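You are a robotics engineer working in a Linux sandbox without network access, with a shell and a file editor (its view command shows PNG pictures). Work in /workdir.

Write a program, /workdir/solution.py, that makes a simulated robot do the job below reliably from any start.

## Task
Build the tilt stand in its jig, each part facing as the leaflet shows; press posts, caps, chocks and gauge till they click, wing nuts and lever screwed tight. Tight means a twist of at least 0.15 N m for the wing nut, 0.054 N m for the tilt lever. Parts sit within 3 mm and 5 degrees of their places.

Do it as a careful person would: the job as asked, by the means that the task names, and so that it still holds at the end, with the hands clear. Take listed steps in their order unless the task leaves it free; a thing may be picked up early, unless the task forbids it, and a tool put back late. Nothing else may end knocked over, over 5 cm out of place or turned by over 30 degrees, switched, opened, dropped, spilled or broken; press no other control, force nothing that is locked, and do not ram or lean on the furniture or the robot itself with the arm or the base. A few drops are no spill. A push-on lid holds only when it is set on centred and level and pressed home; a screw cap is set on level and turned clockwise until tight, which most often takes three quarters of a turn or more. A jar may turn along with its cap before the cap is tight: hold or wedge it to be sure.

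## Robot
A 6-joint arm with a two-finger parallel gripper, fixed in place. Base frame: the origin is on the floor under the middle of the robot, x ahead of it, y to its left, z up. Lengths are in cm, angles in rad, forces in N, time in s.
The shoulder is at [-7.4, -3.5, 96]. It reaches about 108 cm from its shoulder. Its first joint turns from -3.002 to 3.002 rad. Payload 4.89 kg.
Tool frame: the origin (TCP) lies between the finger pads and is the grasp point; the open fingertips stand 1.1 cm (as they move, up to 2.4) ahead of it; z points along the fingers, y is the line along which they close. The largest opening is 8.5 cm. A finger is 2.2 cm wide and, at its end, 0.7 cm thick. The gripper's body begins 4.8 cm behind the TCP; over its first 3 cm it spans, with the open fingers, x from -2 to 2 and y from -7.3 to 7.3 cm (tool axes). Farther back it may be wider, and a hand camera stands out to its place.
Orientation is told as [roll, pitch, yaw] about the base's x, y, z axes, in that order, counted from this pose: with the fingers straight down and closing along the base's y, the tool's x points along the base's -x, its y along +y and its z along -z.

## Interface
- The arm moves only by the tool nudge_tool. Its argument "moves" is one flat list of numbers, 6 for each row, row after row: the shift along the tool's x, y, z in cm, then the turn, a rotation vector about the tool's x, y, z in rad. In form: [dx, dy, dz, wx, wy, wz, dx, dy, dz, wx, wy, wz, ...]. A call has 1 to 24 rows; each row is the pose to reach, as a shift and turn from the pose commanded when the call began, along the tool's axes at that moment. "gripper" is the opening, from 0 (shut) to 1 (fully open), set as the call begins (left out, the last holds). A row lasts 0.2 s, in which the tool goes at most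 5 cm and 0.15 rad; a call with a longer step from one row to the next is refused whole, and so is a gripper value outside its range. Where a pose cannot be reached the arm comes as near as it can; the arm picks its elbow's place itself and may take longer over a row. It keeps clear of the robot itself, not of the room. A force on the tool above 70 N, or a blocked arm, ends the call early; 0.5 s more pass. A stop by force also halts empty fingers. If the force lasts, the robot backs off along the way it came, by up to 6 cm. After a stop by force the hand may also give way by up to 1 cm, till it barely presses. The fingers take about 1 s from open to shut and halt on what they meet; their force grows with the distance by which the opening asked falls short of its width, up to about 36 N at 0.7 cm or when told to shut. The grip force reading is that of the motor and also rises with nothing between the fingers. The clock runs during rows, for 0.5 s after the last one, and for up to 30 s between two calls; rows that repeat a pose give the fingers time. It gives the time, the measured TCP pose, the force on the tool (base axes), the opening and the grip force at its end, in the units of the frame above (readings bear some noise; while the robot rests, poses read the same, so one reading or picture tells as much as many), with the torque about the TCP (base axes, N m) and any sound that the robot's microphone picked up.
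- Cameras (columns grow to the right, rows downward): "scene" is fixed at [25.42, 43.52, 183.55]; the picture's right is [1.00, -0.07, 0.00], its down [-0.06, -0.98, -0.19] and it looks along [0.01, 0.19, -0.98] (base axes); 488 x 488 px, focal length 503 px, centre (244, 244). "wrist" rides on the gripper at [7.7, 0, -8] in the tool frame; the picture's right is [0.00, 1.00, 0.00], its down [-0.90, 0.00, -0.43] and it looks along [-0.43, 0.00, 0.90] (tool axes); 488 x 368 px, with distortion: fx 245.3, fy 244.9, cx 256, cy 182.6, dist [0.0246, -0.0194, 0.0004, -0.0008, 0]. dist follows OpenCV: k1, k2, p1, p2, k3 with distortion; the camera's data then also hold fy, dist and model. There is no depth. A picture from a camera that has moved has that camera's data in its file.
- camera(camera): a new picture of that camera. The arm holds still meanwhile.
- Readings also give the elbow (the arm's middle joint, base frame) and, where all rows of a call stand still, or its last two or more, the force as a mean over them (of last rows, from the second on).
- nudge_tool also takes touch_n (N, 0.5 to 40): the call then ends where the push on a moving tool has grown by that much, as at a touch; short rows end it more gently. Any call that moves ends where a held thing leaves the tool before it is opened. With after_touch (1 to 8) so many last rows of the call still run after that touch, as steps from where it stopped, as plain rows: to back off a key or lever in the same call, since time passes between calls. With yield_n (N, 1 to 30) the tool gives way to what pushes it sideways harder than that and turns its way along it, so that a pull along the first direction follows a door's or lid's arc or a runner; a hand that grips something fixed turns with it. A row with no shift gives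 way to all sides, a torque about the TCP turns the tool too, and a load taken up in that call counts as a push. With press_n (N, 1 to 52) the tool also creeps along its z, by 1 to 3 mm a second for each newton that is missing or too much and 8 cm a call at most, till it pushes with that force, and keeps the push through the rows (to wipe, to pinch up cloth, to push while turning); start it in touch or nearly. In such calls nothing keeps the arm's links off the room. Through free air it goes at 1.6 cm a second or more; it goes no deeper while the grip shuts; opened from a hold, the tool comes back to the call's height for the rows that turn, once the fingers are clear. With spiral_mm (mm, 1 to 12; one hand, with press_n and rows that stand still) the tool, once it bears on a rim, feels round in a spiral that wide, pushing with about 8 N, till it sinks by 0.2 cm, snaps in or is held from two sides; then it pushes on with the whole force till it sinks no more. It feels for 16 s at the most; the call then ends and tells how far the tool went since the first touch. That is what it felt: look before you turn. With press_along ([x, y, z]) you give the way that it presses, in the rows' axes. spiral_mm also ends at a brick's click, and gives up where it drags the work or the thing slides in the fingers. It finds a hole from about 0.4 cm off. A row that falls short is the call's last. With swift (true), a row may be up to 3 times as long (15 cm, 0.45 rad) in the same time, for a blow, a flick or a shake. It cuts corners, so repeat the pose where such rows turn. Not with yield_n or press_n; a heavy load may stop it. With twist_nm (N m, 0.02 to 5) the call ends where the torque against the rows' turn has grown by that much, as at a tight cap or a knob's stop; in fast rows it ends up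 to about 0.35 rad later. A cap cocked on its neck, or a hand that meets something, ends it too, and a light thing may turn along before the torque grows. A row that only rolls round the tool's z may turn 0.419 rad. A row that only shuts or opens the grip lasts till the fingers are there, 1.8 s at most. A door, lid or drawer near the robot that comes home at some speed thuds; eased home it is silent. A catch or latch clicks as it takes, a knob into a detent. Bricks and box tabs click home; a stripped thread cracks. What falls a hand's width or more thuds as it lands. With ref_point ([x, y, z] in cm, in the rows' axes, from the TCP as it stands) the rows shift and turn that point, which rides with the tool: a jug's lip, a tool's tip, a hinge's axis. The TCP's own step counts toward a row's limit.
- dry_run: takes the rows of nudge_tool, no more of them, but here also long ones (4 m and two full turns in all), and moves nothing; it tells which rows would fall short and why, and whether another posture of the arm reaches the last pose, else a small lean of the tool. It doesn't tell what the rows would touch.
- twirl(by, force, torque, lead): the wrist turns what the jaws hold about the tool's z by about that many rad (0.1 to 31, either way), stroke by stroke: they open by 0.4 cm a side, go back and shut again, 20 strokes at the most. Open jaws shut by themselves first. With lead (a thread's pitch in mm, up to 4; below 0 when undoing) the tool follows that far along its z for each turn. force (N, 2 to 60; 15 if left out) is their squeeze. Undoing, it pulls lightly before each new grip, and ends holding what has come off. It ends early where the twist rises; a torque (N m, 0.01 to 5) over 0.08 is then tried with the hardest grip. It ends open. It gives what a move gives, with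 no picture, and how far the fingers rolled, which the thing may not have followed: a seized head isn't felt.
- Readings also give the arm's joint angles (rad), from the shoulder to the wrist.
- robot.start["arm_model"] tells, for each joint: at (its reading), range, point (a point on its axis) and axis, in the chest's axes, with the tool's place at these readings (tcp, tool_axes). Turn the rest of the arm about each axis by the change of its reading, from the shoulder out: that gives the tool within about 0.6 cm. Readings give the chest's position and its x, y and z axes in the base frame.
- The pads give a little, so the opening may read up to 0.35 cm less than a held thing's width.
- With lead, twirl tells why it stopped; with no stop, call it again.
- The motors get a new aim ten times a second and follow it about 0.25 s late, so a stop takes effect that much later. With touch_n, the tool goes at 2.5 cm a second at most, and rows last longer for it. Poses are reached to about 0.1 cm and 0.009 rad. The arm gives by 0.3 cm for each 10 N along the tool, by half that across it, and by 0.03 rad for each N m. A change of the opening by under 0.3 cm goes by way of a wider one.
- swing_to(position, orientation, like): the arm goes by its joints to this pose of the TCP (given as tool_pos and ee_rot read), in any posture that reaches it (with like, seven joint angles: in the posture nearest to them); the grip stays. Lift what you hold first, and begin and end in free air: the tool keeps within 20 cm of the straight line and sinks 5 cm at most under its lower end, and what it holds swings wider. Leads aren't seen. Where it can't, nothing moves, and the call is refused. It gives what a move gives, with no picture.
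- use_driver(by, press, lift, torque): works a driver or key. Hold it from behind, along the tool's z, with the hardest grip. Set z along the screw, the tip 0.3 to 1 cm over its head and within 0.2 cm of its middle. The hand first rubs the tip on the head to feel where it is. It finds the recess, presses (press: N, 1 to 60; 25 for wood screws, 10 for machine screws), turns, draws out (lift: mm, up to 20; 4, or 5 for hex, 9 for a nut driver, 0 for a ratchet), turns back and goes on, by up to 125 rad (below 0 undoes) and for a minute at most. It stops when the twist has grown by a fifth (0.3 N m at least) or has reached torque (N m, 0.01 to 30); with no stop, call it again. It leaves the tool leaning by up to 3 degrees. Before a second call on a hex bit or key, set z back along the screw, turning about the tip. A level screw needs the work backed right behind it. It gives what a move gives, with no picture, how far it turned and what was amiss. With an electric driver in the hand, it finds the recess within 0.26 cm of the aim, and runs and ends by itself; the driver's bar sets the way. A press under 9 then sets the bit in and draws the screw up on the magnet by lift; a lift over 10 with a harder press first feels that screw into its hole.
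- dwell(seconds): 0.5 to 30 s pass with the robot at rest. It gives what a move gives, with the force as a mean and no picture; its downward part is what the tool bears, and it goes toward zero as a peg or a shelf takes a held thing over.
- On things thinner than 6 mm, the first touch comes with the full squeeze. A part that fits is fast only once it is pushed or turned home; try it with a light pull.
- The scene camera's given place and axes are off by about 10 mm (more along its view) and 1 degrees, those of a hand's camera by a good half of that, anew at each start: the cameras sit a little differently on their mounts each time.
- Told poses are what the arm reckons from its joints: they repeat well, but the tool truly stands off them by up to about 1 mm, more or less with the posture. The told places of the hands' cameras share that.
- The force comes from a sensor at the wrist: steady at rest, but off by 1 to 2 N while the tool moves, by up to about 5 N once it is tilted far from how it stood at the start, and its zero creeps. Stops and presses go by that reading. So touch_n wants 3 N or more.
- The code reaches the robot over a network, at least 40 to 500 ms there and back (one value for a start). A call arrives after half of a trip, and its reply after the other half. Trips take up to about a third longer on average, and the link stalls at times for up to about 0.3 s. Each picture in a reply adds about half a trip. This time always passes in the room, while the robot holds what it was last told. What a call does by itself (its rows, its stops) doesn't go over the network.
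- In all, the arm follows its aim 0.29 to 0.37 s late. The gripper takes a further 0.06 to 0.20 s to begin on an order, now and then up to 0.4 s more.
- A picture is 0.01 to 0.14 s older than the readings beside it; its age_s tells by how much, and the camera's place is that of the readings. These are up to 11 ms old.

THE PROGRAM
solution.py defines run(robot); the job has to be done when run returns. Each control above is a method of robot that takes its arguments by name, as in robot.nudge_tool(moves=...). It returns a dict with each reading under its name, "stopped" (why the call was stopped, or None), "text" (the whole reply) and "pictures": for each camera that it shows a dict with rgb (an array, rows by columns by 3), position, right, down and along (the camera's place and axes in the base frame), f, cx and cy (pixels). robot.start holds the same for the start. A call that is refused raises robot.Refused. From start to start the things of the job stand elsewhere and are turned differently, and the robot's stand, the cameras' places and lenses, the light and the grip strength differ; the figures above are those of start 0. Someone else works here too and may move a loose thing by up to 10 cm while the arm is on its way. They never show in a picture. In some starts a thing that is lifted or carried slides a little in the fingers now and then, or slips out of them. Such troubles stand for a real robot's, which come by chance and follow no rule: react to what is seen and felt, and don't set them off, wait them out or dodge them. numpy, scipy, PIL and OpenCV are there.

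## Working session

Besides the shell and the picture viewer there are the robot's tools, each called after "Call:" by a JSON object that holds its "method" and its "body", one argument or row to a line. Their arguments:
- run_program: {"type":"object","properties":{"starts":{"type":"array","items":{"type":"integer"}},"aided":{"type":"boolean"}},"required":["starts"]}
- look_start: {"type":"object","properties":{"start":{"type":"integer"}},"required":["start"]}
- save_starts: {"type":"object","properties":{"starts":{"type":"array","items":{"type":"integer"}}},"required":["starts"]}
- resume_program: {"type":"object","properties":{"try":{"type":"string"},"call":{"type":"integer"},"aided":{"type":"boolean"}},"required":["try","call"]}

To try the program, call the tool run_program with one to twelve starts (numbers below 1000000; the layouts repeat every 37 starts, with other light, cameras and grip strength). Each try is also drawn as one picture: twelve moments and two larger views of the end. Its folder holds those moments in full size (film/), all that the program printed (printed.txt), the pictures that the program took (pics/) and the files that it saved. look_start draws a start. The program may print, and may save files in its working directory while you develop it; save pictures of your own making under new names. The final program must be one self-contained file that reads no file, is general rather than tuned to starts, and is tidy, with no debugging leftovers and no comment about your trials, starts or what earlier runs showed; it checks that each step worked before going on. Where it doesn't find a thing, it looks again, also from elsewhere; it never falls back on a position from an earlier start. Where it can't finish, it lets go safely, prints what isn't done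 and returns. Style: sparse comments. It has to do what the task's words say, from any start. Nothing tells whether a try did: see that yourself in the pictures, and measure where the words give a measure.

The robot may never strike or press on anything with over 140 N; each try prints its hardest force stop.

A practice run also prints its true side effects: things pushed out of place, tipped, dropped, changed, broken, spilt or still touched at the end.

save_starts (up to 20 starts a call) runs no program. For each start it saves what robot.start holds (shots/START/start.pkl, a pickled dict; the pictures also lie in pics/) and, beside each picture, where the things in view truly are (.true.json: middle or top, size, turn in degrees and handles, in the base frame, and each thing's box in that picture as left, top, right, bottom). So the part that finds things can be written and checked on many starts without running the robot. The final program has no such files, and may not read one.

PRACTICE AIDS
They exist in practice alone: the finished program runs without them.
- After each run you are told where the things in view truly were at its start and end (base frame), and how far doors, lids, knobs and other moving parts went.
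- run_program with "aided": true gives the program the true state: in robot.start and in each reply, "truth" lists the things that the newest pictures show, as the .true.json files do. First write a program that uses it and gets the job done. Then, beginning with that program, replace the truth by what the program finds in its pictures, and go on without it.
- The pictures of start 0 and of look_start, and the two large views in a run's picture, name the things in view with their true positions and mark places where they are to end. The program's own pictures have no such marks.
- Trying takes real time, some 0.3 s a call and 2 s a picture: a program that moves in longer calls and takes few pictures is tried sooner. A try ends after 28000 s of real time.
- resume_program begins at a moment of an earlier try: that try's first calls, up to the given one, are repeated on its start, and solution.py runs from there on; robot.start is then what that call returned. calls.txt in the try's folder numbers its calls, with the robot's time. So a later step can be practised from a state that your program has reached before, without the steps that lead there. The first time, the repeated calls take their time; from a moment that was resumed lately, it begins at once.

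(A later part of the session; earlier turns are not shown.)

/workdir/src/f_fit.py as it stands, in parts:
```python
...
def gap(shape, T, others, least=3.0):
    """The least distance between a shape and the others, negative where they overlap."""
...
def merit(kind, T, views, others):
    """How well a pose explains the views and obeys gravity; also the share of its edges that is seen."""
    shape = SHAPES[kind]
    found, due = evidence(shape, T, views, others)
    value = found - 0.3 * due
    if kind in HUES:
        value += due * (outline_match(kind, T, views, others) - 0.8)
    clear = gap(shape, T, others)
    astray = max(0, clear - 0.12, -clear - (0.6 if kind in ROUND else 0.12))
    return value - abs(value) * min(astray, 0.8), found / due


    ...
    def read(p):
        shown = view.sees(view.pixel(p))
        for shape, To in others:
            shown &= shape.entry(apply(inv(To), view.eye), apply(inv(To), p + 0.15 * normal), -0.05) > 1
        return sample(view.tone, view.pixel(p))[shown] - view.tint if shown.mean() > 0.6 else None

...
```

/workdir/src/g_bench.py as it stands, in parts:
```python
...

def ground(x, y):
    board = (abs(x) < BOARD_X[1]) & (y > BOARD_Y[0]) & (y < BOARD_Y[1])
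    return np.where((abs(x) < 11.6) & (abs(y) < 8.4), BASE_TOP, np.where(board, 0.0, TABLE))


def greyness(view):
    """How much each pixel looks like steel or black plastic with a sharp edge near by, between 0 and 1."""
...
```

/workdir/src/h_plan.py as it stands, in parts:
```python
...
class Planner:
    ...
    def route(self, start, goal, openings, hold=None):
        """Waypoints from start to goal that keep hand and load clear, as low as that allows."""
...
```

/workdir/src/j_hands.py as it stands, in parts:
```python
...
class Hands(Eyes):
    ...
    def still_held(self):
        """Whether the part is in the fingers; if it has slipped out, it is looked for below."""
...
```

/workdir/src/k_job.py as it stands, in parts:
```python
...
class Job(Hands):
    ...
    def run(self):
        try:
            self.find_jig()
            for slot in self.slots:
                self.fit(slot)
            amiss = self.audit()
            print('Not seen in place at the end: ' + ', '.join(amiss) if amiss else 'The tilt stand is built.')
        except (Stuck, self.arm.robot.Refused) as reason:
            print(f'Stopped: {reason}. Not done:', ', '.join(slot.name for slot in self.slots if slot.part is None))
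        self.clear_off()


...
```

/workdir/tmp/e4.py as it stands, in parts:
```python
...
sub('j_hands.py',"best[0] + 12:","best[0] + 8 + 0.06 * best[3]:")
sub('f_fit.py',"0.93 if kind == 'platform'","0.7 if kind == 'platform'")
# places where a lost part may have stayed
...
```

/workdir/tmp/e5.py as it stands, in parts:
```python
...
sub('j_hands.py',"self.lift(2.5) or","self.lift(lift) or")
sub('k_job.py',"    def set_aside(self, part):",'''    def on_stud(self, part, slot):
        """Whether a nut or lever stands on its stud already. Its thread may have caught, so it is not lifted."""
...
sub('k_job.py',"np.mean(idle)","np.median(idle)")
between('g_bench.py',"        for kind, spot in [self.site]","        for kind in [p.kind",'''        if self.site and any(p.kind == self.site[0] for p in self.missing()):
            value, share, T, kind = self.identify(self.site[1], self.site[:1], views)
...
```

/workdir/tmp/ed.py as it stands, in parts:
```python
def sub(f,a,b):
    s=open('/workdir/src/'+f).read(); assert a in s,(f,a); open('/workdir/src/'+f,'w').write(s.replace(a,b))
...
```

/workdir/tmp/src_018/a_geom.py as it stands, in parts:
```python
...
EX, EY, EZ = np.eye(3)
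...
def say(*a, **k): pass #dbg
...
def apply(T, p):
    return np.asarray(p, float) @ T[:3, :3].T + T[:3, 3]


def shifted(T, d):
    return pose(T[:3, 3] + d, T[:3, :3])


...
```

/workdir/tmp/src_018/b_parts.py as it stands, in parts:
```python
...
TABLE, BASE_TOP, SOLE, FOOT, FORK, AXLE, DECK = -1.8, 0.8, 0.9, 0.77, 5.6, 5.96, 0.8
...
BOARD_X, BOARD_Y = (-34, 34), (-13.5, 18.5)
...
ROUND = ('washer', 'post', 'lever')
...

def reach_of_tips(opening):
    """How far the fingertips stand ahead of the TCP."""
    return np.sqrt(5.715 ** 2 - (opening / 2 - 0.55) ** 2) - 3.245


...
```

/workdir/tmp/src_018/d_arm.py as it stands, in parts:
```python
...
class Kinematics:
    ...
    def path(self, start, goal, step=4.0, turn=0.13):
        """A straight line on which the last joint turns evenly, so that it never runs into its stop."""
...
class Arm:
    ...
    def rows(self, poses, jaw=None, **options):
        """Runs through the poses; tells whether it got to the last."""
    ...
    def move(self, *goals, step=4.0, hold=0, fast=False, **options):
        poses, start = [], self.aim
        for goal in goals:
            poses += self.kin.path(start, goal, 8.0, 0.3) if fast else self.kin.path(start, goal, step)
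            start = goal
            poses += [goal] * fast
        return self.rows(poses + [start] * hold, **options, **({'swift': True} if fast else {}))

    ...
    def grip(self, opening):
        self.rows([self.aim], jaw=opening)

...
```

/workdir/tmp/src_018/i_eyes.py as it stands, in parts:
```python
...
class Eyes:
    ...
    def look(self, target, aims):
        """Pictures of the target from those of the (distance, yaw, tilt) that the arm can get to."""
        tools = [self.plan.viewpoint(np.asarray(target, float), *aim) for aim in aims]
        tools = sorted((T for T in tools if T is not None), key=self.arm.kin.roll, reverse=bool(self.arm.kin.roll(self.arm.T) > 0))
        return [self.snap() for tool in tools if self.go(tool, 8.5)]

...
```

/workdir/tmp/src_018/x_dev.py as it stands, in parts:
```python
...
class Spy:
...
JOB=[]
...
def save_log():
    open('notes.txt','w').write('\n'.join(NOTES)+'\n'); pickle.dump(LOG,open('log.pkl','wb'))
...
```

```bash
cd /workdir && cat src/a_geom.py src/e_jig.py src/x_dev.py src/y_dev.py src/y_res.py tmp/mk_res.py build.sh; cat tmp/dev.py
```

```text
"""Builds the tilt stand: finds the parts with the cameras, sets them upright and fits them in the leaflet's order.

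Lengths are in cm. Poses are 4 x 4 matrices. The jig frame lies on the board under the middle of the
stand's base, x to the right and y towards the leaflet.
"""
import collections
import functools
import itertools

import cv2
import numpy as np
from scipy import ndimage, sparse
from scipy.spatial import ConvexHull
from scipy.spatial.transform import Rotation

PI = np.pi
EX, EY, EZ = np.eye(3)
DOWN = np.diag([-1.0, 1.0, -1.0])


def say(*a, **k): pass #dbg
# ---------------------------------------------------------------- geometry

def rot(v):
    return cv2.Rodrigues(np.asarray(v, float))[0]


def rotvec(R):
    return Rotation.from_matrix(R[:3, :3]).as_rotvec()


def rz(a):
    return rot([0, 0, a])


def pose(p=(0, 0, 0), R=None):
    T = np.eye(4)
    T[:3, 3] = p
    if R is not None:
        T[:3, :3] = R
    return T


def inv(T):
    return pose(-T[:3, :3].T @ T[:3, 3], T[:3, :3].T)


def apply(T, p):
    return np.asarray(p, float) @ T[:3, :3].T + T[:3, 3]


def shifted(T, d):
    return pose(T[:3, 3] + d, T[:3, :3])


def twist(x):
    return pose(x[:3], rot(x[3:6]))


def untwist(T):
    return np.r_[T[:3, 3], rotvec(T)]


def norm(v):
    return float(np.linalg.norm(v))


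def unit(v):
    v = np.asarray(v, float)
    return v / (np.linalg.norm(v, axis=-1, keepdims=True) + 1e-12)


def cross(a, b):
    return np.array([a[1] * b[2] - a[2] * b[1], a[2] * b[0] - a[0] * b[2], a[0] * b[1] - a[1] * b[0]])


def wrap(a):
    return (a + PI) % (2 * PI) - PI


def yaw_of(T):
    return float(np.arctan2(T[1, 0] - T[0, 1], T[0, 0] + T[1, 1]))


def tilt_of(T):
    return float(np.arccos(np.clip(T[2, 2], -1, 1)))


def turn_to(a, b):
    """The smallest rotation that takes direction a to b."""
    axis = cross(a, b)
    return rot(unit(axis) * np.arctan2(norm(axis), np.dot(a, b)))


def level(T):
    return pose(T[:3, 3], turn_to(T[:3, 2], EZ) @ T[:3, :3])


# ---------------------------------------------------------------- shapes

class Solid:
    """A convex piece of a shape."""

    def __init__(self, corners, tag='', outline_only=False):
        corners = np.asarray(corners, float)
        hull = ConvexHull(corners)
        keep = np.unique(np.round(hull.equations, 5) + 0.0, axis=0, return_index=True)[1]
        self.planes = hull.equations[keep]
        self.corners = corners[hull.vertices]
        self.tag = tag
        self.edges = []
        on = np.abs(self.corners @ self.planes[:, :3].T + self.planes[:, 3]) < 1e-4
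        shared = on.T.astype(int) @ on.astype(int)
        for i, j in zip(*np.nonzero(np.triu(shared, 1) >= 2)):
            a, b = self.corners[on[:, i] & on[:, j]][:2]
            n, m = self.planes[i, :3], self.planes[j, :3]
            self.edges.append((a, b, n, m, outline_only or n @ m > 0.93))

    def depth(self, points):
        """Signed distance to the surface, negative inside; a little short near corners."""
        return (points @ self.planes[:, :3].T + self.planes[:, 3]).max(-1)


def box(x, y, z, tag=''):
    spans = [(-s, s) if np.isscalar(s) else s for s in (x, y, z)]
    return Solid(list(itertools.product(*spans)), tag)


def prism(profile, axis, span, tag='', **kw):
    return Solid([np.insert(np.array(p, float), axis, s) for p in profile for s in span], tag, **kw)


def lathe(profile, at=(0, 0), axis=2, tag='', sides=20, **kw):
    """A convex body of revolution from (radius, height) pairs."""
    turn = np.arange(sides) * 2 * PI / sides
    return Solid([np.insert([at[0] + r * np.cos(a), at[1] + r * np.sin(a)], axis, h)
                  for r, h in profile for a in turn], tag, **kw)


def rod(r, span, at=(0, 0), axis=2, tag=''):
    return lathe([(r, span[0]), (r, span[1])], at, axis, tag)


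def loop(points, normal, tag='mark'):
    """Edges drawn on a face: the rim of a hole, a slot or a display."""
    points, normal = np.asarray(points, float), np.asarray(normal, float)
    return [(a, b, normal, normal, False, tag) for a, b in zip(points, np.roll(points, -1, 0))]


def ring(r, at, z, up=1, tag='mark'):
    turn = np.arange(16) * PI / 8
    return loop(np.c_[at[0] + r * np.cos(turn), at[1] + r * np.sin(turn), np.full(16, z)], up * EZ, tag)


class Shape:
    """Convex pieces, with points along their edges for matching against pictures."""

    def __init__(self, solids, marks=(), step=0.2):
        self.solids = solids
        self.corners = np.vstack([s.corners for s in solids])
        self.lo, self.hi = self.corners.min(0), self.corners.max(0)
        self.centre = (self.lo + self.hi) / 2
        self.radius = np.linalg.norm(self.corners - self.centre, axis=1).max()
        self.planes = np.vstack([s.planes for s in solids])
        self.starts = np.cumsum([0] + [len(s.planes) for s in solids])[:-1]
        edges = [e + (s.tag,) for s in solids for e in s.edges] + list(marks)
        rows, tags = [], []
        for a, b, n, m, smooth, tag in edges:
            length = norm(b - a)
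            count = max(1, round(length / step))
            for t in (np.arange(count) + 0.5) / count:
                rows.append(np.r_[a + (b - a) * t, (b - a) / length, n, m, smooth, length / count])
                tags.append(tag)
        rows, tags = np.array(rows), np.array(tags)
        point, n, m = rows[:, :3], rows[:, 6:9], rows[:, 9:12]
        # where two pieces meet flush there is no edge
        flush = np.zeros(len(rows), bool)
        for a, b in ((n, m), (m, n)):
            out = unit(a - b * (a * b).sum(1, keepdims=True))
            flush |= (self.depth(point + 0.02 * out - 0.004 * b) < 0) & (self.depth(point + 0.02 * out + 0.004 * b) > 0)
        flush &= (n * m).sum(1) < 0.999
        keep = ~flush & (self.depth(point) > -0.005)
        rows, self.tags = rows[keep], tags[keep]
        self.point, self.tangent, self.n, self.m = rows[:, :3], rows[:, 3:6], rows[:, 6:9], rows[:, 9:12]
        self.smooth, self.length = rows[:, 12] > 0, rows[:, 13]
        points = np.vstack([self.corners, self.point])
        self.hull = points[np.unique(np.floor(points / step), axis=0, return_index=True)[1]]

    def depth(self, points):
        d = points @ self.planes[:, :3].T + self.planes[:, 3]
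        return np.maximum.reduceat(d, self.starts, axis=-1).min(-1)

    def entry(self, eye, points, shrink=0.0):
        """The fraction of the way from eye to each point at which the shape is hit; inf for a miss."""
        at_eye = (self.planes[:, :3] @ eye + self.planes[:, 3] + shrink).astype(np.float32)
        slope = (points - eye).astype(np.float32) @ self.planes[:, :3].T.astype(np.float32)
        slope[np.abs(slope) < 1e-7] = 1e-7
        t = -at_eye / slope
        enter = np.maximum.reduceat(np.where(slope < 0, t, 0), self.starts, axis=1)
        leave = np.minimum.reduceat(np.where(slope > 0, t, np.inf), self.starts, axis=1)
        return np.where(enter < leave, enter, np.inf).min(1)

    def visible(self, eye):
        """Indices of the edge points seen from eye, and which of them lie on the outline."""
        to_eye = eye - self.point
        a, b = (to_eye * self.n).sum(1) > 0, (to_eye * self.m).sum(1) > 0
        idx = np.nonzero(np.where(self.smooth, a != b, a | b))[0]
        hit = self.entry(eye, self.point[idx], 0.012)
        return idx[hit > 1], ((a != b)[idx] & np.isinf(hit))[hit > 1]


# ---------------------------------------------------------------- finding the jig

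BLUE_AREA = Shape([box(BOARD_X, BOARD_Y, (-0.1, 0)), box(11.6, 8.4, (0.2, 0.3))], step=0.6)


def blue_of(view):
    red, yellow, _ = cv2.split(cv2.GaussianBlur(view.tone, (0, 0), 1.0))
    plain = (red > -0.55) & (view.img.max(2) > 40)
    return (plain & (red + yellow < np.percentile((red + yellow)[plain], 5) + 0.27)).astype(np.float32)


def spot_board(views, middles, yaws, span):
    """The jig's rough pose from the board's colour, tried around each of the middles, and how well it matches."""
    blues = [(2 * blue_of(v) - 1) * v.free for v in views]
    cells = np.stack(np.meshgrid(*[np.arange(-44, 45.0)] * 2), -1)
    templates = []
    for yaw in yaws:
        x, y = np.moveaxis(cells @ rz(yaw)[:2, :2], -1, 0)
        outside = np.maximum(abs(x) - BOARD_X[1], np.maximum(BOARD_Y[0] - y, y - BOARD_Y[1]))
        inside = np.maximum(11.6 - abs(x), 0) * np.maximum(8.4 - abs(y), 0) > 0
        templates.append(np.where(inside, -1, np.where(outside < 0, 1, -1.0 * (outside < 4))).astype(np.float32))
    best = (-1, HERE)
    for middle in middles:
        grid = middle + np.stack(np.meshgrid(*[np.arange(-44.0 - span, 45 + span)] * 2, [0]), -1)[:, :, 0]
        plans = [sample(blue, v.pixel(grid), cv2.BORDER_CONSTANT) for v, blue in zip(views, blues)]
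        plan = sum(plans) / np.maximum(1, sum(abs(p) for p in plans))
        for yaw, template in zip(yaws, templates):
            _, score, _, (i, j) = cv2.minMaxLoc(cv2.matchTemplate(plan, template, cv2.TM_CCORR))
            if score / abs(template).sum() > best[0]:
                best = (score / abs(template).sum(), pose(grid[j + 44, i + 44], rz(yaw)))
    return best


class Lens:
    """What the wrist camera's true place and focal length differ by from the told ones."""

    def __init__(self):
        self.shift, self.zoom, self.offset = np.zeros(6), 0.0, np.zeros(3)
        self.tint = np.zeros(3, np.float32)

    def place(self, view, slack=np.zeros(6)):
        view.T = shifted(view.told, -self.offset) @ twist(self.shift) @ twist(slack)
        view.f = view.told_f * (1 + self.zoom)
        view.tint = self.tint

    def calibrate(self, views, jig, height_known=False):
        """Fits lens and jig to the board's edges; gives the jig's pose in the views' frame and the share of edges found."""
        if len(views) > 3:
            A = np.vstack([np.c_[v.tool[:3, :3], np.eye(3)] for v in views])
            self.offset = np.linalg.lstsq(A, np.concatenate([(v.told - v.tool)[:3, 3] for v in views]), rcond=None)[0][3:]
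        sigma = np.r_[3, 3, 0.01 if height_known else 3, 0.001, 0.001, 0.05, 1, 1, 1.5, 0.02, 0.02, 0.02, 0.005, ([0.03] * 3 + [0.0012] * 3) * len(views)]
        x = np.r_[untwist(jig), self.shift, self.zoom, np.zeros(6 * len(views))]
        masks = [cv2.GaussianBlur(blue_of(v), (0, 0), 1)[..., None].repeat(3, 2) * 100 for v in views]
        for reach in (20, 20, 16, 12, 10, 8, 6, 5, 4, 4, 3, 3, 2, 2, 1.5, 1.5)[9 * height_known:]:
            H, g, found = np.diag(sigma ** -2), -x / sigma ** 2, []
            for i, view in enumerate(views):
                own = np.arange(13 + 6 * i, 19 + 6 * i)
                self.place(view, x[own])
                view.hide_hand(int(reach) + 2)
                T = twist(x)
                for e in ([Edges(view, BLUE_AREA, T, reach, img=masks[i])] if reach > 5 else
                          [Edges(view, BOARD, T, reach, [(BASE, T)]), Edges(view, BASE, T, reach, [(BOARD, T)])]):
                    A = np.c_[e.by_object(0), e.by_camera(), ((e.uv - view.c) * e.normal).sum(1), e.by_camera()]
                    w = e.pull(reach / 2.5) * min(1, 4 / reach) ** 2
                    cols = np.r_[:13, own]
                    H[np.ix_(cols, cols)] += A.T @ (A * w[:, None])
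                    g[cols] += A.T @ (w * e.offset)
                    found.append((w.sum(), e.weight.sum()))
            x += np.linalg.solve(H, g)
            self.shift, self.zoom = x[6:12].copy(), x[12]
        self.tint = np.median(np.vstack([v.tone[m[..., 0] > 99] for v, m in zip(views, masks)]), 0)
        self.slacks = x[13:].reshape(-1, 6)
        return twist(x), np.divide(*np.sum(found, 0))


import pickle,time,json,traceback
LOG=[]; NOTES=[]; SPY=[]
class Spy:
    def __init__(s,r): s.r=r; s.start=r.start; s.Refused=r.Refused; s.last=r.start; LOG.append(('start',r.start)); s.tag=''; s.n=0; SPY.append(s); s.t0=time.time()
    def __getattr__(s,name):
        def f(**kw):
            o=getattr(s.r,name)(**kw); s.n+=1
            if name=='camera': LOG.append(('cam:'+s.tag,dict(o,_last=s.last,_n=s.n,_state=state())))
            else:
                LOG.append((name,dict(o,_kw=kw,_n=s.n)))
                if 'tool_pos' in o: s.last=o
                ex=[l for l in o['text'].split('\n') if not l.startswith(KNOWN)]
                if ex: say('   >',' | '.join(ex)[:200],level=2)
            return o
        return f
JOB=[]
def state():
    j=JOB[0]; h=j.hold
    return dict(frame=j.arm.frame,lens=dict(j.lens.__dict__),leaflet=j.bench.leaflet,parts=[(p.T,p.held,p.fitted) for p in j.bench.parts],
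        slots=[j.bench.parts.index(s.part) if s.part else None for s in j.slots],
        hold=h and (j.bench.parts.index(h.part),h.G,h.width,h.opening,h.goal,h.release))
def restore(j,s):
    j.arm.reframe(inv(j.arm.frame)@s['frame']); j.lens.__dict__=dict(s['lens']); j.bench.leaflet=s['leaflet']
    for p,q in zip(j.bench.parts,s['parts']): p.T,p.held,p.fitted=q
    for p,q in zip(j.slots,s['slots']): p.part=None if q is None else j.bench.parts[q]
    j.hold=None
    if s['hold']:
        i,G,w,o,g,r=s['hold']; j.hold=Hold(j.bench.parts[i],G,w,o); j.hold.goal,j.hold.release=g,r
def fmt(x):
    if isinstance(x,np.ndarray): return '['+' '.join(fmt(v) for v in x)+']'
    return f'{x:.3f}'.rstrip('0').rstrip('.') if isinstance(x,(float,np.floating)) else str(x)
def say(*a,level=1):
    s=SPY[0]; line=f"{s.n} t{s.last['clock']:.0f} "+' '.join(map(fmt,a)); NOTES.append(line)
    if level<=0: print(line[:90])
def save_log():
    open('notes.txt','w').write('\n'.join(NOTES)+'\n'); pickle.dump(LOG,open('log.pkl','wb'))
def jig_from_truth(T):
    b=[t for t in T if t['name']=='stand base']
    if b: return pose(np.r_[b[0]['centre'][:2],75.8],rz(np.radians(b[0]['yaw'])))
    ps=[t for t in T if t['name']=='rest post']; R=rz(np.radians(ps[0]['yaw']))
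    p=min(ps,key=lambda t:(R.T@t['centre'])[0]); o=np.array(p['centre'])-R@[16,-9,0]; o[2]=75.8
    return pose(o,R)
KNOWN=('clock','tool_pos','ee_rot','force','torque','opening','gripper_force','joint angles','elbow','joints allow','chest','mean force')
STARTS={0: [25.42, 43.52, 183.55], 1: [61.1, 7.16, 180.13], 2: [37.68, 33.55, 174.91], 3: [48.16, -10.79, 173.64], 4: [54.16, 0.99, 175.34], 5: [29.54, 29.41, 173.93], 6: [34.71, 23.85, 181.24], 7: [65.46, -1.87, 178.93], 8: [52.13, 7.82, 181.88], 9: [45.47, -0.57, 181.45], 10: [65.34, 10.44, 179.38], 11: [10.59, 45.78, 178.92], 12: [60.97, 5.87, 176.96], 13: [27.67, 41.36, 181.02], 14: [49.04, 31.56, 173.81], 15: [40.52, 29.07, 176.96], 16: [69.29, -3.85, 179.52], 17: [44.28, 24.41, 180.4], 18: [31.37, 51.72, 180.39], 19: [51.24, 29.62, 177.86], 20: [41.59, 13.61, 177.04], 21: [80.59, -29.85, 165.62], 22: [32.9, 19.11, 176.7], 23: [45.48, 44.36, 178.17], 24: [42.67, 18.07, 175.82], 25: [36.21, 21.32, 177.61], 26: [0.79, 44.82, 175.54], 27: [5.46, 30.88, 157.49], 28: [46.36, 13.74, 179.47], 29: [46.44, 21.98, 183.2], 30: [19.19, 28.93, 180.53], 31: [55.08, 46.46, 175.74], 32: [24.85, 36.32, 183.31], 33: [22.41, 9.08, 175.8], 34: [63.12, -26.44, 207.06], 35: [37.96, 27.91, 177.57], 36: [24.23, 23.19, 176.07], 37: [35.31, 46.3, 181.39], 38: [89.6, -24.43, 163.02], 39: [15.86, 15.13, 204.92]}
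def start_no(robot):
    p=robot.start['pictures']['scene']['position']; return next((s for s,q in STARTS.items() if norm(np.subtract(p,q))<0.02),None)
def run(robot):
    robot=Spy(robot); job=Job(robot); JOB.append(job)
    try: job.run()
    except Exception: NOTES.append(traceback.format_exc()); print(NOTES[-1][-400:])
    finally: print('cpu',round(time.process_time()),'real',round(time.time()-robot.t0)); save_log()

def run(robot):
    import base64,zlib
    st,last,s=pickle.loads(zlib.decompress(base64.b64decode("eJy9V3s8lFkfn+RSEoUS9TKiVJjMGNfFeWpsE6MpYuniMngYGjMaQ+my7Epu86p4qo3uFxWb3VQqyZnu6eKtNlu2N5I2colKKrV5n+eZmaK1at/X5z1/zPM453t+53u+53d+30ey6sabhhSyrcamSDXiJKLYWDQc40pVJehyCRYwfwiFEiYQhS1xptrQbDQlIpEgOFYU50xdZE+nMRysqNZ0R5qtFZVuY0NzcAjURNFgsUiCD+NoK6ryJ1AzQiQOQ//cLRGJl8b30y+KRYVRwkhnqiPNjqEZKY7CWYmDFUEIItGiKKGEyhNGClCCjLUNzc6OQUxmMOwUgeg0e3sn4uHoxCQedg50nC4JxHkKQkXL8Il0Jo1JdDNptgTW1oHGDNQM46NxEiq+zShJlEgoZ8dQRHWyozk5KSG85eTqi+h92FsptkP/tEPZGxiISdVIVTE2RdGkw5TaYoHYFDbC3b1u8ZSX59gyhtc1vF1nIwvo7GL9FfWoVF0uMolTTv/zCypVI/X6LExdfgifxWkoDgVjI6aarrF77mhKR/Y5mV6b0ep9PmRkWH/wbaMgy50Nrl2Tb+jDEqD7qFPAqFAuG7yfc+sZDmODNxNv/B4yI+PDLHwz5InJtbG62ZJqfMKHLRtNaHR2HRvhWZExUal237Mj8QBbUY9Lt/Ljioh/DzkRlfY6SAJLwjv+UoM+Ev0Jh/avoBKHotLhPHFMcIwoHBVgxHVT4UkU2hSGn33tcAzX5upNc89Q897aHBk+47KpgNAGMT/i+jOhzeHYuZ3MD7NwbcS40KiSv0yjPKNTc8pyNqJ4IXnB7rSoVqtHKBv0zCpvmv/VqP7Zkr1gV91Jx3wfXCf1x7op62fWyCM8F7IKE08VsxE9HaMdFQmV6F+vJhsmct8wNX09G1G84JtXiyVyQskSGTegysg0xZkhFsn/xbBVPXlX8AzBE8W7JZWNuB8nc1Y+zB5BdLeyZQ61xKgJG3HpJuPJhz1D5DFl04z7G/54Necq0o/xB3EdXPFNqvKWR33IpAFygZT5wWUy8dmgxa3IfoXOhs9lUt9DGng2VA7D/oeVvR/C9L82NLJ/2DKBZc2GH7NYPU4QFS6/LxnyhkqHSsJiPy1cSnX05Cri6U+WuN53Df7du6bk81mW8fH9G9rxj4Zm58Sk2fe2NEfcKxytqAxbmq09XulxR6P3dTQbe9JBbJik8dEcbem9nY1OFHdbhYPFoDwhVTlGzLElS7/co5i9nA8fo8stS24x9L/vfngEJrmuI932o8vQ5ebHIJ2Qbk88nByYH63P1p6Gr2tHoxMIBv7EbY0MHEflCQSiZVQeVRIvFlJ5oaJ4CVXCR6mEVBZx1BVUUQRhnQodmLhoDv2bJl2+I1xLe0KTQTNN5HuMrPefmqbvcm/CGdiIA5l6i9nIN4fkN7OPaYLluZLy6G+72fDAqFDccgrZ8A/Oxf3t20r6mCY4uYVoeWzQ+Yll4b7x8XzlJXz7CfnSoMNbbk6gSt7T12DhOVuyfTQlsEb+8r8aLDirNM9m1XHE/nrfHuXQH4qCBt7cIxx2Ju4GG79TN78/va/BzkTkExF9ZZkN9iIFRaVTvzhF5Kw6ZCm6ws3/ZMv0pB5lQXbgLyx6zSdqsJGAD1L/Py2arBpqEWJeDIpJxwrjY2ITacFhIjFKi4kXSKJ4YjEvEZNqBYvRMJEwTiKOD5NguXhikkhMqiEMl0NyMQ4lFWMNCcXSMB9sCmcIR5Wjuhbj4zqHSxJjUWKSSoQjlpEuHx8qHeKCcblczx68kT8cigQLzWAlz3YL8mXteAzOt1SHvdn1GBw9NuRpmV+Qa2NeiXf6GW9E0Q9nKXDbTTjSq1bfne74yoYzodse0b3s0f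N0/+rTnWpuTUtbxK49ZGsHkzpLhRZdPghlwNYBMJyGVFWACuPIbxa1OH5UhATjh/MjiR3yo5T7U8f/WJrBssmZv8D9+LY6uNJvo8pCbi1YaPAobqPNv+DuGsF9rfBF0Giz9HDKq3B4PfJqvVa+J5THXyESxWD8UNxbwngCnhiXhy/sKxBf/Gd5WMPWlo20PzAjAGJrcZRUXRQREYf2x26onN04jU0N74YOC4Njb1YuGON9CFq8zjqzWKVQwUJCfKD0P5lgwxyYTQZLK9nYrILaaliR6ZqDkCFxr+SFLYnrJ+hIjvpagtPMWBUKJansp6159nFQWz99u5+mCPpTEKxSB4Umcy7dn8O/WxE9N6fY1dEWuofCorAqA5C9Znt5tI0UXJvv4rrCJQMsdY+Z8mZeNshvrP991e/fAN5lpHWvpS14/CKIqZmtDm/XRj+8HJQAfVh5tvX7N8DmIfrDEbsVcHTmjeg0qTfYWt2GGea7gyHWmmx3rhdgTPO/d31OLCzaYmnY8fVmwIrZFvwsaS6c9bKG0mzNBSlNudPMfDjAp7utyGje6wo+VZ/19fIU4MzMnv7rnSzgPQHLYq7dAg9YVPeEMqbCVz/9Y0KPijs4v3LeM645A/RcHdJy1wsFamenL0XZoWBS2cHS4py9IDHUgpo33hdm6lGkt0W+4KFqdMEpeq1burH5xuYr+0BY0FmXNf4F0BHqL7iyezu8qLUkO9zPC+4bNiNyRLINvBNgt7I90BhcflneM3tkAfx5X77t6/RUcG6y0fjqjTtAdsm/9jygesDG8iN+8DdtaObWU5NozYAvXjcmP3iyFbY3xF3SWRICzLI08vTGfQeSw2+8nWNkBpvAAX1L60UwZwPnUf3siTB/e4TpKF8RqDj15lxFZC4omqPrnmr9PTArv+iZUe8Fu20lAitja7C+OEHtcEqXm8FPNVcsUzOB+aVldica9oGdfqunbvDfDLTPcFqv3UCgeem0wBOVALr5vGoz058EZfT9Kt0BQeBB26SY8vX7oeXiX05wt+6DASXzzyRUG0LNY8mNKRs8ocu7TT9GUFhQs22sQ1tbCHQZ2j5jwS4p5O0t2nw0OhdC0wfa6nP8QET+3skjZQz41Cih9FdfczLd46UaApQXIej3vsirFX5jkpV1YOA6gVuS+jGdKZ714KnW8HW+bc3wB9I8HT7UF0U/UOKuk576Dn5R/VGL5YklZPkfiGqJj9/mV3hp6xoZGXfUhg1TJwpP+ydEgLS9poGp2UxE5R7qNWc8G6RlF214j+O+K8p9f3sNFwTlqbVue2+OLPQalX9iWQS8FRgswyRcuOxpG5OIB/jHPDTbX31GAjnVjIy0AeX8NXOHx1s85qXg2rFJVQg0ustPOVUTAsZlMyx0dpnKZjvcmeE5agYoDTgV34HjduS88aIDEXw+xsLHNzwbdOUWqG2pDoHuSMPZJTNEYK/HGW4rjuMFrqhek9r6ZRzTB+aI7n3pfheP6R9Zoj+xPAFSPU9OOH8NBaFLlqXV7TVFotQzJ266mADavjaouoHjGvLGUi5CIVx4MnLU3dGx4LVLQ+nznSgsrPzl+f5aIdCjU64/wXGWWgZX3YraBoXjqPzGNGbBL7BJf/WChZKnQKaaaE2F00Hj9vy5nW8QWSnDiY/3w/RbI1ACJ5E8wwrYk+Cso4+dJz+2ROxXcAQnVcZA1rjOkznBDLh6tvUTwhaTTUa92nPI7IvS8nNnvaTermdISzu40dSYWTivBC66ZXRn+PTJ4CjK0w77VhehnXy4qWheCfBPMv6NwJ3mr/tRf6gz/DnUXGL9oxVSvufmuQORE6HPhEeR0047g7Lv1aoIjnzKs9FRHpxB4bh/9p6cMx718KpX7MJN+LU9dO/w9tA1Y0CXCT/c1YwlO+ivvRjvB+ypIdkEzu7S1JKSdCPQUb0xYN3KSbKlWZqJHL4adGnTTZI6UsHorti3BEds7AX1U1Vfdr0/x3HVy5Z7DbcTwKGcqsg6PLYzXcQLEhjDkPHcxNxlpkjdvh4DvB862B0Gt3DcQ3THwcceM2GM++5jZbpjEPcEnV8i3GfCb4qfVKi7mgDX7nMHCI4vtrU6O4jfDko+zoIhD0rHP4Cdp9ca8wta4KGG7sUhTRbwmFndke7zprLbkoLOyIIW4K9ruZbAVdap54ZrsKB5alm0Vrk+ku0y9ln7fWfAv/LVWekqV+iBZm0lOEZeE+x+wxwcjsXLr3QRMUfkrdKeOtEQfr+veEL6BXOYVKumv0nbBvH38w48bmYIiu0rXxG4BUddjZqtzMA7jugrA82JsnGv6/J0LpiDjZ7ndwqszWB5UMoLArfD2M2p0OHQoJx1lsM9MmZiZ1jWrS1dFcVJCeFjyy2BS87lta1adkiMxPn+w01dbo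ckU8jP2MZxU+LTjEYAGNKjGqw+UZZX/f6lSbklrMugX2k2HAGTV7PIeCb7vjlQFLh9UDjeQ/TmYh31IBaGX9iU1AxT3l3M1K1/67ZsZ+2eFC0GQj1YXY73AxT3GwLXpJZ49/oRCzCmc7HRcT9NWdLdJ02nsUnQzzhrfdt1fdhkP4zUO6W5VJp5NmBQfGbVt//01mE8BVXP24e7m1SDwNt3q9p358GiG+Y7XVlM2ZvMdfxS82pI331kz17bpyA98n6a/qEUaBI1dZejwwSEgvx8LePRRkBh9VSxxuSA8h3B2TXv2kFHhXD+dI2yQeHY7aT77/rDbeCn+yojb9bcAcZu+YHst8aAdSuznvp6qMwAC9DD++F4S2ktgSveZbOFe5ACni2ac6fi3jSZ02+tD6btM4QGCf9OvjBLD9Iqusna06pnWpbeOWlQzlrmGjG6zq8dCP/4odvrRSW8PPd+muNiX2CW6P0wLt1UZskKZiAvKsGGrRHHCJxPza7Myat9QUO5K8dt2BjkFFybHGgQAF2fvUwbVjcXzs4tPP0O5xj8w2+FunQK8kUc8XvNJYji/z3GCUTyDyGcpQpHg6POGcn90FCpKl8kCMe48WkY7T98BXWm")))
    robot=Spy(robot); robot.start=dict(st,truth=robot.start.get('truth',[])); LOG[0]=('start',robot.start); robot.last=last
    job=Job(robot); JOB.append(job); restore(job,s); job.arm.note(last); job.arm.aim=job.arm.T; job.board_height=job.arm.frame[2,3]
    try:
        for slot in [s for s in job.slots if s.part is None][:1]: job.fit(slot); say('DONE',slot.name,level=0)
    except Exception: NOTES.append(traceback.format_exc()); print(NOTES[-1][-400:])
    finally: print('cpu',round(time.process_time()),'real',round(time.time()-robot.t0)); save_log()
# mk_res.py run call nslots -> src/y_res.py with embedded state
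import sys,pickle,base64,zlib
run,n,k=sys.argv[1],int(sys.argv[2]),int(sys.argv[3])
L=pickle.load(open(f'/workdir/runs/{run}/log.pkl','rb'))
o=next(o for t,o in L if t.startswith('cam') and o['_n']==n)
st={a:b for a,b in L[0][1].items() if a not in('pictures','truth')}
last={a:b for a,b in o['_last'].items() if a not in('pictures','truth')}
blob=base64.b64encode(zlib.compress(pickle.dumps((st,last,o['_state'])))).decode()
open('/workdir/src/y_res.py','w').write(f'''
def run(robot):
    import base64,zlib
    st,last,s=pickle.loads(zlib.decompress(base64.b64decode("{blob}")))
    robot=Spy(robot); robot.start=dict(st,truth=robot.start.get('truth',[])); LOG[0]=('start',robot.start); robot.last=last
    job=Job(robot); JOB.append(job); restore(job,s); job.arm.note(last); job.arm.aim=job.arm.T; job.board_height=job.arm.frame[2,3]
    try:
        for slot in [s for s in job.slots if s.part is None][:{k}]: job.fit(slot); say('DONE',slot.name,level=0)
    except Exception: NOTES.append(traceback.format_exc()); print(NOTES[-1][-400:])
    finally: print('cpu',round(time.process_time()),'real',round(time.time()-robot.t0)); save_log()
''')
#!/bin/bash
cd /workdir
if [ "$1" = final ]; then cat src/[a-w]_*.py | grep -v '#dbg$' > solution.py; else cat src/[a-w]_*.py src/x_dev.py ${1:-src/y_dev.py} > solution.py; fi
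python3 -m py_compile solution.py; date
import sys,pickle,glob,json,time
sys.path.insert(0,'/workdir/tmp')
from mont import mont
for f in sorted(glob.glob('/workdir/src/[a-w]_*.py')): exec(compile(open(f).read(),f,'exec'))
np.set_printoptions(precision=3,suppress=True,linewidth=170)
def load_log(run):
    L=pickle.load(open(glob.glob(f'/workdir/runs/{run}*/log.pkl')[0],'rb'))
    return [(t[4:],o) for t,o in L if t.startswith('cam:')],L
def overlay(view,items,centre=None,r=50,size=440,gamma=0.7,flip=True):
    if centre is None: x0,y0,w,h=0,0,view.w,view.h
    else:
        c=view.pixel(np.array(centre,float)); x0,y0,w,h=int(c[0])-r,int(c[1])-r,2*r,2*r
    k=size/w
    M=np.array([[k,0,-(x0-0.5)*k-0.5],[0,k,-(y0-0.5)*k-0.5]])
    im=cv2.warpAffine((255*(view.img[...,::-1]/255.)**gamma).astype(np.uint8),M,(size,int(h*k)),flags=cv2.INTER_CUBIC)
    for it in items:
        e=Edges(view,it[0],it[1],0,others=it[2] if len(it)>2 else ())
        for q,o in zip(e.uv,e.outline):
            q=M@np.r_[q,1]; cv2.circle(im,(int(q[0]*16),int(q[1]*16)),14,(0,255,0) if o else (255,255,0),-1,cv2.LINE_AA,4)
    return im[::-1,::-1].copy() if flip else im
def tool_of(o): return pose(o['tool_pos'],Rotation.from_euler('xyz',o['ee_rot']).as_matrix()@DOWN)
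def jig_from_truth(T):
    b=[t for t in T if t['name']=='stand base']
    if b: return pose(np.r_[b[0]['centre'][:2],75.8],rz(np.radians(b[0]['yaw'])))
    ps=[t for t in T if t['name']=='rest post']; R=rz(np.radians(ps[0]['yaw']))
    p=min(ps,key=lambda t:(R.T@t['centre'])[0]); o=np.array(p['centre'])-R@[16,-9,0]; o[2]=75.8
    return pose(o,R)
def wview(o,J):
    v=View(o['pictures']['wrist'],J); v.tool=inv(J)@tool_of(o['_last']); v.opening=o['_last']['opening']; return v
def calibrated(r):
    C,L=load_log(r); st=L[0][1]; v=View(st['pictures']['scene'])
    sc,J=spot_board([v],[v.eye+v.T[:3,2]*d for d in range(80,141,4)],np.arange(0,2*PI,PI/45),36)
    V=[wview(o,J) for t,o in C if t=='survey']; lens=Lens()
    for v in V: v.hide_hand(20)
    sc2,D0=spot_board(V,[EZ*z for z in np.arange(-8,8.1,0.7)],np.arange(-0.1,0.11,0.02),7)
    D,f=lens.calibrate(V,D0); J=level(J@D); lens.offset=level(D)[:3,:3].T@lens.offset
    E=inv(jig_from_truth(st['truth']))@J
    print(r,round(sc2,2),untwist(inv(D0)@D)[:3],untwist(E),round(f,2),lens.shift,round(lens.zoom,4),'slack',lens.slacks.std(0)*[1,1,1,1e3,1e3,1e3])
    out=[]
    for t,o in C:
        if 'wrist' in o['pictures']: v=wview(o,J); lens.place(v); v.hide_hand(); v.tag=t; out.append(v)
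    return J,lens,out,C,L
def truth_list(L,J):
    seen={}
    for _,o in L:
        for t in o.get('truth',[]):
            c=apply(inv(J),t['centre']); n=t['name'].split()[-1]
            if n in SHAPES and not any(k==n and norm(c-d)<1 for k,d,_ in seen.values()): seen[len(seen)]=(n,c,t.get('tilt',0))
    return list(seen.values())
def compare(b,tr):
    out=[]
    for n,c,tl in tr:
        P=[p for p in b.parts if p.kind==n and p.T is not None and norm(p.centre-c)<2]
        if not P: out.append(f"MISS {n}{c.round(1)}t{tl} sus{min([norm((s-c)[:2]) for s in b.suspects]+[99]):.1f}"); continue
        p=P[0]; t=min((abs(np.degrees(np.arccos(np.clip((p.T[:3,:3]@R)[2,2],-1,1)))-tl) for R in LOOKALIKE[n]))
        if norm(p.centre-c)>0.3 or t>6: out.append(f"{n} d{norm(p.centre-c):.2f} dt{t:.0f}")
    out+=[f"FALSE {p.kind}{p.centre.round(1)}" for p in b.parts if p.T is not None and not any(n==p.kind and norm(p.centre-c)<2 for n,c,_ in tr)]
    return out
class Replay:
    class Refused(Exception): pass
    def __init__(s,run):
        s.L=pickle.load(open(glob.glob(f'/workdir/runs/{run}/log.pkl')[0],'rb')); s.start=s.L[0][1]; s.i=1
    def __getattr__(s,name):
        def f(**kw):
            t,o=s.L[s.i]; s.i+=1
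            assert (name=='camera')==t.startswith('cam:'),(name,t,s.i)
            return o
        return f
import os
def surveyed(run,fresh=False):
    R=Replay(run); f=f'/workdir/tmp/cal_{run}.pkl'; e=Eyes(R)
    if fresh or not os.path.exists(f):
        e.find_jig(); pickle.dump((e.arm.frame,e.lens.__dict__,e.bench.leaflet),open(f,'wb'))
    else:
        J,e.lens.__dict__,e.bench.leaflet=pickle.load(open(f,'rb')); e.arm.reframe(J)
    V=[]
    for t,o in R.L:
        if t.startswith('cam:') and 'wrist' in o['pictures']:
            v=wview(o,e.arm.frame); e.lens.place(v,e.lens.slacks[len(V)] if len(V)<len(e.lens.slacks) else np.zeros(6)); v.hide_hand(); v.tag=t[4:]; v.n=o['_n']; V.append(v)
    return e,V,R.L
RUNS=['012_start%d'%s for s in (2,4,7,8,14,18,19,20,23,26,29,32)]
_x=open('/workdir/src/x_dev.py').read(); exec(_x[_x.index('def restore'):_x.index('def say')])
def show(*a,level=1):
    if level<2: print('   ',*map(fmt,a))
def at_call(L,n):
    o=next(o for t,o in L if t.startswith('cam') and o['_n']==n)
    class R:
        start=L[0][1]
        def camera(s,**k): return o
    j=Job(R()); restore(j,o['_state']); j.arm.note(o['_last']); j.truth=o.get('truth',[]); return j
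def log(run): return pickle.load(open(glob.glob(f'/workdir/runs/{run}/log.pkl')[0],'rb'))
def face_data(*names):
    out=[]
    for nm in names:
        for d in pickle.load(open(f'/workdir/tmp/face_{nm}.pkl','rb')):
            V=[]
            for img,T,f,c,dist,free,tint in d['pics']:
                v=View(dict(rgb=img,right=T[:3,0],down=T[:3,1],along=T[:3,2],position=T[:3,3],f=f[0],fy=f[1],cx=c[0]+.5,cy=c[1]+.5,dist=dist)); v.free=free; v.tint=tint; V.append(v)
            d['V']=V; d['others']=[(SHAPES[k] if k in SHAPES else globals()[k],T) for k,T in d['others']]; out.append(d)
    return out
def shot_job(s):
    st=pickle.load(open(f'/workdir/shots/{s}/start.pkl','rb')); tr=json.load(open(glob.glob(f'/workdir/shots/{s}/pics/*scene.true.json')[0]))
    tr=tr if isinstance(tr,list) else tr['things']
    class R: start=st
    j=Job(R()); J=jig_from_truth(tr); j.arm.reframe(J); j.truth=tr; return j,J
```

```bash
cd /workdir && cp -r src tmp/src_021 && cat tmp/ed.py && grep -h -B1 "LOST" runs/01[3-9]_*/notes.txt runs/02*/notes.txt | grep -v "^--" | cut -c1-110; grep -l LOST runs/01[3-9]_*/notes.txt runs/02*/notes.txt; grep -c "gone\|last look.*" runs/021_*/notes.txt; grep -h "gone" runs/019_*/notes.txt runs/021_*/notes.txt
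```

```text
def sub(f,a,b):
    s=open('/workdir/src/'+f).read(); assert a in s,(f,a); open('/workdir/src/'+f,'w').write(s.replace(a,b))
def between(f,a,b,new):
    s=open('/workdir/src/'+f).read(); i=s.index(a); j=s.index(b,i) if b else len(s); open('/workdir/src/'+f,'w').write(s[:i]+new+s[j:])
159 t250    > stopped in row 4: the held thing left the tool; the commanded pose is now the measured one
160 t252 LOST platform 0 [20.156 3.242 13.224]
157 t248    > stopped in row 4: the held thing left the tool; the commanded pose is now the measured one
158 t249 LOST platform 0 [19.814 2.91 14.154]
442 t706    > heard: pop, pop, thud | stopped in row 11: the held thing left the tool; the commanded pose is n
443 t708 LOST lever 0 [-0.596 0.743 18.094]
156 t277    > stopped in row 10: the held thing left the tool; the commanded pose is now the measured one
157 t279 LOST nut 0 [-15.523 3.602 10.683]
238 t516    > stopped in row 8: the held thing left the tool; the commanded pose is now the measured one
239 t518 LOST nut 0 [-8.6 4.813 8.084]
240 t409    > stopped in row 4: the held thing left the tool; the commanded pose is now the measured one
241 t411 LOST nut 0 [-12.552 -15.589 1.864]
75 t128    > stopped in row 5: the held thing left the tool; the commanded pose is now the measured one
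76 t130 LOST upright 0 [-41.772 -3.638 3.693]
392 t678    > stopped in row 8: the held thing left the tool; the commanded pose is now the measured one
393 t679 LOST platform 0 [27.018 -2.024 14.144]
436 t836    > heard: thud | stopped in row 11: the held thing left the tool; the commanded pose is now the mea
437 t838 LOST chock 0 [-13.254 0.193 12.183]
145 t278 set down 0.023 [-1.485 -2.192 1.7]
146 t280 LOST nut 2.75 [-17.772 -5.147 2.624]
138 t229    > stopped in row 4: the held thing left the tool; the commanded pose is now the measured one
139 t230 LOST nut 2.72 [-17.979 -7.33 3.054]
52 t102    > stopped in row 12: the held thing left the tool; the commanded pose is now the measured one
53 t104 LOST upright 0 [-11.354 -4.221 9.214]
49 t94    > stopped in row 17: the held thing left the tool; the commanded pose is now the measured one
50 t96 LOST upright 0 [-13.587 -0.403 10.784]
312 t564    > stopped in row 15: the held thing left the tool; the commanded pose is now the measured one
313 t566 LOST platform 0 [10.463 9.554 14.213]
322 t561    > stopped in row 15: the held thing left the tool; the commanded pose is now the measured one
323 t563 LOST platform 0 [10.16 9.097 14.273]
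178 t289 down 0 1.107 0.73 [5.162 -1.342 0.2] [-0.001 0.038]
179 t290 LOST washer 0.44 [-8.93 4.636 5.494]
180 t292    > stopped in row 6: the held thing left the tool; the commanded pose is now the measured one
181 t294 LOST washer 0 [-13.044 -1.644 11.504]
337 t578 cocked [-0.092 -0.106 -0]
340 t586 LOST nut 0 [9.066 5.34 7.474]
477 t884    > stopped in row 7: the held thing left the tool; the commanded pose is now the measured one
478 t886 LOST gauge 0 [-14.485 11.318 15.043]
341 t687    > stopped in row 8: the held thing left the tool; the commanded pose is now the measured one
342 t688 LOST platform 0 [18.599 14.007 14.784]
309 t597    > stopped in row 9: the held thing left the tool; the commanded pose is now the measured one
310 t599 LOST post 0 [-4.552 -5.178 8.493]
398 t741    > stopped in row 9: the held thing left the tool; the commanded pose is now the measured one
399 t742 LOST platform 0 [18.136 14.495 14.683]
279 t557    > stopped in row 9: the held thing left the tool; the commanded pose is now the measured one
280 t559 LOST post 0 [-4.481 -5.265 8.694]
430 t773    > heard: thud | stopped in row 10: the held thing left the tool; the commanded pose is now the mea
431 t774 LOST chock 0 [-4.472 -0.416 14.604]
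runs/014_start14/notes.txt
runs/014_start18/notes.txt
runs/014_start23/notes.txt
runs/014_start30/notes.txt
runs/014_start4/notes.txt
runs/015_start0/notes.txt
runs/015_start15/notes.txt
runs/015_start16/notes.txt
runs/015_start20/notes.txt
runs/017_start12/notes.txt
runs/017_start2/notes.txt
runs/018_start37/notes.txt
runs/018_start47/notes.txt
runs/018_start9/notes.txt
runs/019_start18/notes.txt
runs/019_start3/notes.txt
runs/019_start5/notes.txt
runs/019_start6/notes.txt
runs/021_start30/notes.txt
runs/021_start36/notes.txt
runs/021_start40/notes.txt
runs/021_start25/notes.txt:16
runs/021_start27/notes.txt:17
runs/021_start28/notes.txt:18
runs/021_start30/notes.txt:18
runs/021_start33/notes.txt:17
runs/021_start35/notes.txt:18
runs/021_start36/notes.txt:18
runs/021_start40/notes.txt:18
runs/021_start51/notes.txt:17
runs/021_start55/notes.txt:19
runs/021_start82/notes.txt:17
runs/021_start84/notes.txt:19
119 t198 gone washer [-30.021 2.055 1.065] 18.112 73.563
350 t679 gone gauge [-19.145 17.138 1.473] 125.295 351.209
355 t699 gone cap [-11.795 14.724 0.683] 22.183 236.366
```

```bash
cd /workdir && python3 - <<'E'
exec(open('tmp/ed.py').read())
# ground moves up to the parts file so that the fit can use it
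sub('g_bench.py','''def ground(x, y):
    board = (abs(x) < BOARD_X[1]) & (y > BOARD_Y[0]) & (y < BOARD_Y[1])
    return np.where((abs(x) < 11.6) & (abs(y) < 8.4), BASE_TOP, np.where(board, 0.0, TABLE))


''','')
sub('b_parts.py','''def reach_of_tips(opening):''','''def ground(x, y):
    board = (abs(x) < BOARD_X[1]) & (y > BOARD_Y[0]) & (y < BOARD_Y[1])
    return np.where((abs(x) < 11.6) & (abs(y) < 8.4), BASE_TOP, np.where(board, 0.0, TABLE))


def reach_of_tips(opening):''')
sub('f_fit.py','''    clear = gap(shape, T, others)
    astray = max(0, clear - 0.12, -clear - (0.6 if kind in ROUND else 0.12))
    return value - abs(value) * min(astray, 0.8), found / due''','''    x, y, z = apply(T, shape.centre)
    if z < ground(x, y) - 0.15 and kind != 'washer':
        return min(value, 0), 0.0
    clear, on_peg = gap(shape, T, others), kind in ROUND and abs(T[2, 2]) > 0.9
    astray = max(0, clear - 0.12, -clear - (0.6 if on_peg else 0.2 if kind in ROUND else 0.12))
    return value - abs(value) * min(astray, 0.8), found / due''')
sub('k_job.py','''        except (Stuck, self.arm.robot.Refused) as reason:''','''        except Exception as reason:
            say(__import__('traceback').format_exc()) #dbg''')
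E
cat > src/y_inj.py <<'E'
def run(robot):
    robot=Spy(robot); job=Job(robot); JOB.append(job)
    rng=np.random.default_rng(int(abs(robot.start['pictures']['scene']['position'][0])*100))
    orig=job.carry; dropped=[]
    odds=dict(upright=0.15,washer=0.3,nut=0.12,post=0.35,platform=0.5,cap=0.25,chock=0.25,gauge=0.4,lever=0.6)
    def carry(tool):
        arm,hold=job.arm,job.hold
        if len(dropped)<5 and hold.part not in dropped and rng.random()<odds[hold.part.kind]:
            poses=[]; arm.aim=start=arm.T
            for g in job.plan.route(arm.T,tool,[arm.opening],hold):
                poses+=arm.kin.path(start,g,1.5 if hold.part.kind=='platform' else 4.0); start=g
            k=int(rng.integers(len(poses)//3,len(poses)))+1
            dropped.append(hold.part)
            if arm.rows(poses[:k]):
                say('INJECT',hold.part.kind,arm.T[:3,3],level=0)
                arm.rows(poses[k:k+3]+[poses[min(k+2,len(poses)-1)]]*2,jaw=hold.width+1.2)
                arm.move(shifted(arm.T,EZ*4),hold=1)
                arm.grip(0)
            if not job.still_held(): return False
        return orig(tool)
    job.carry=carry
    try: job.run()
    except Exception: NOTES.append(traceback.format_exc()); print(NOTES[-1][-400:])
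    finally: print('cpu',round(time.process_time()),'real',round(time.time()-robot.t0)); save_log()
E
./build.sh src/y_inj.py
```

```text
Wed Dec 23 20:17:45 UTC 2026
```

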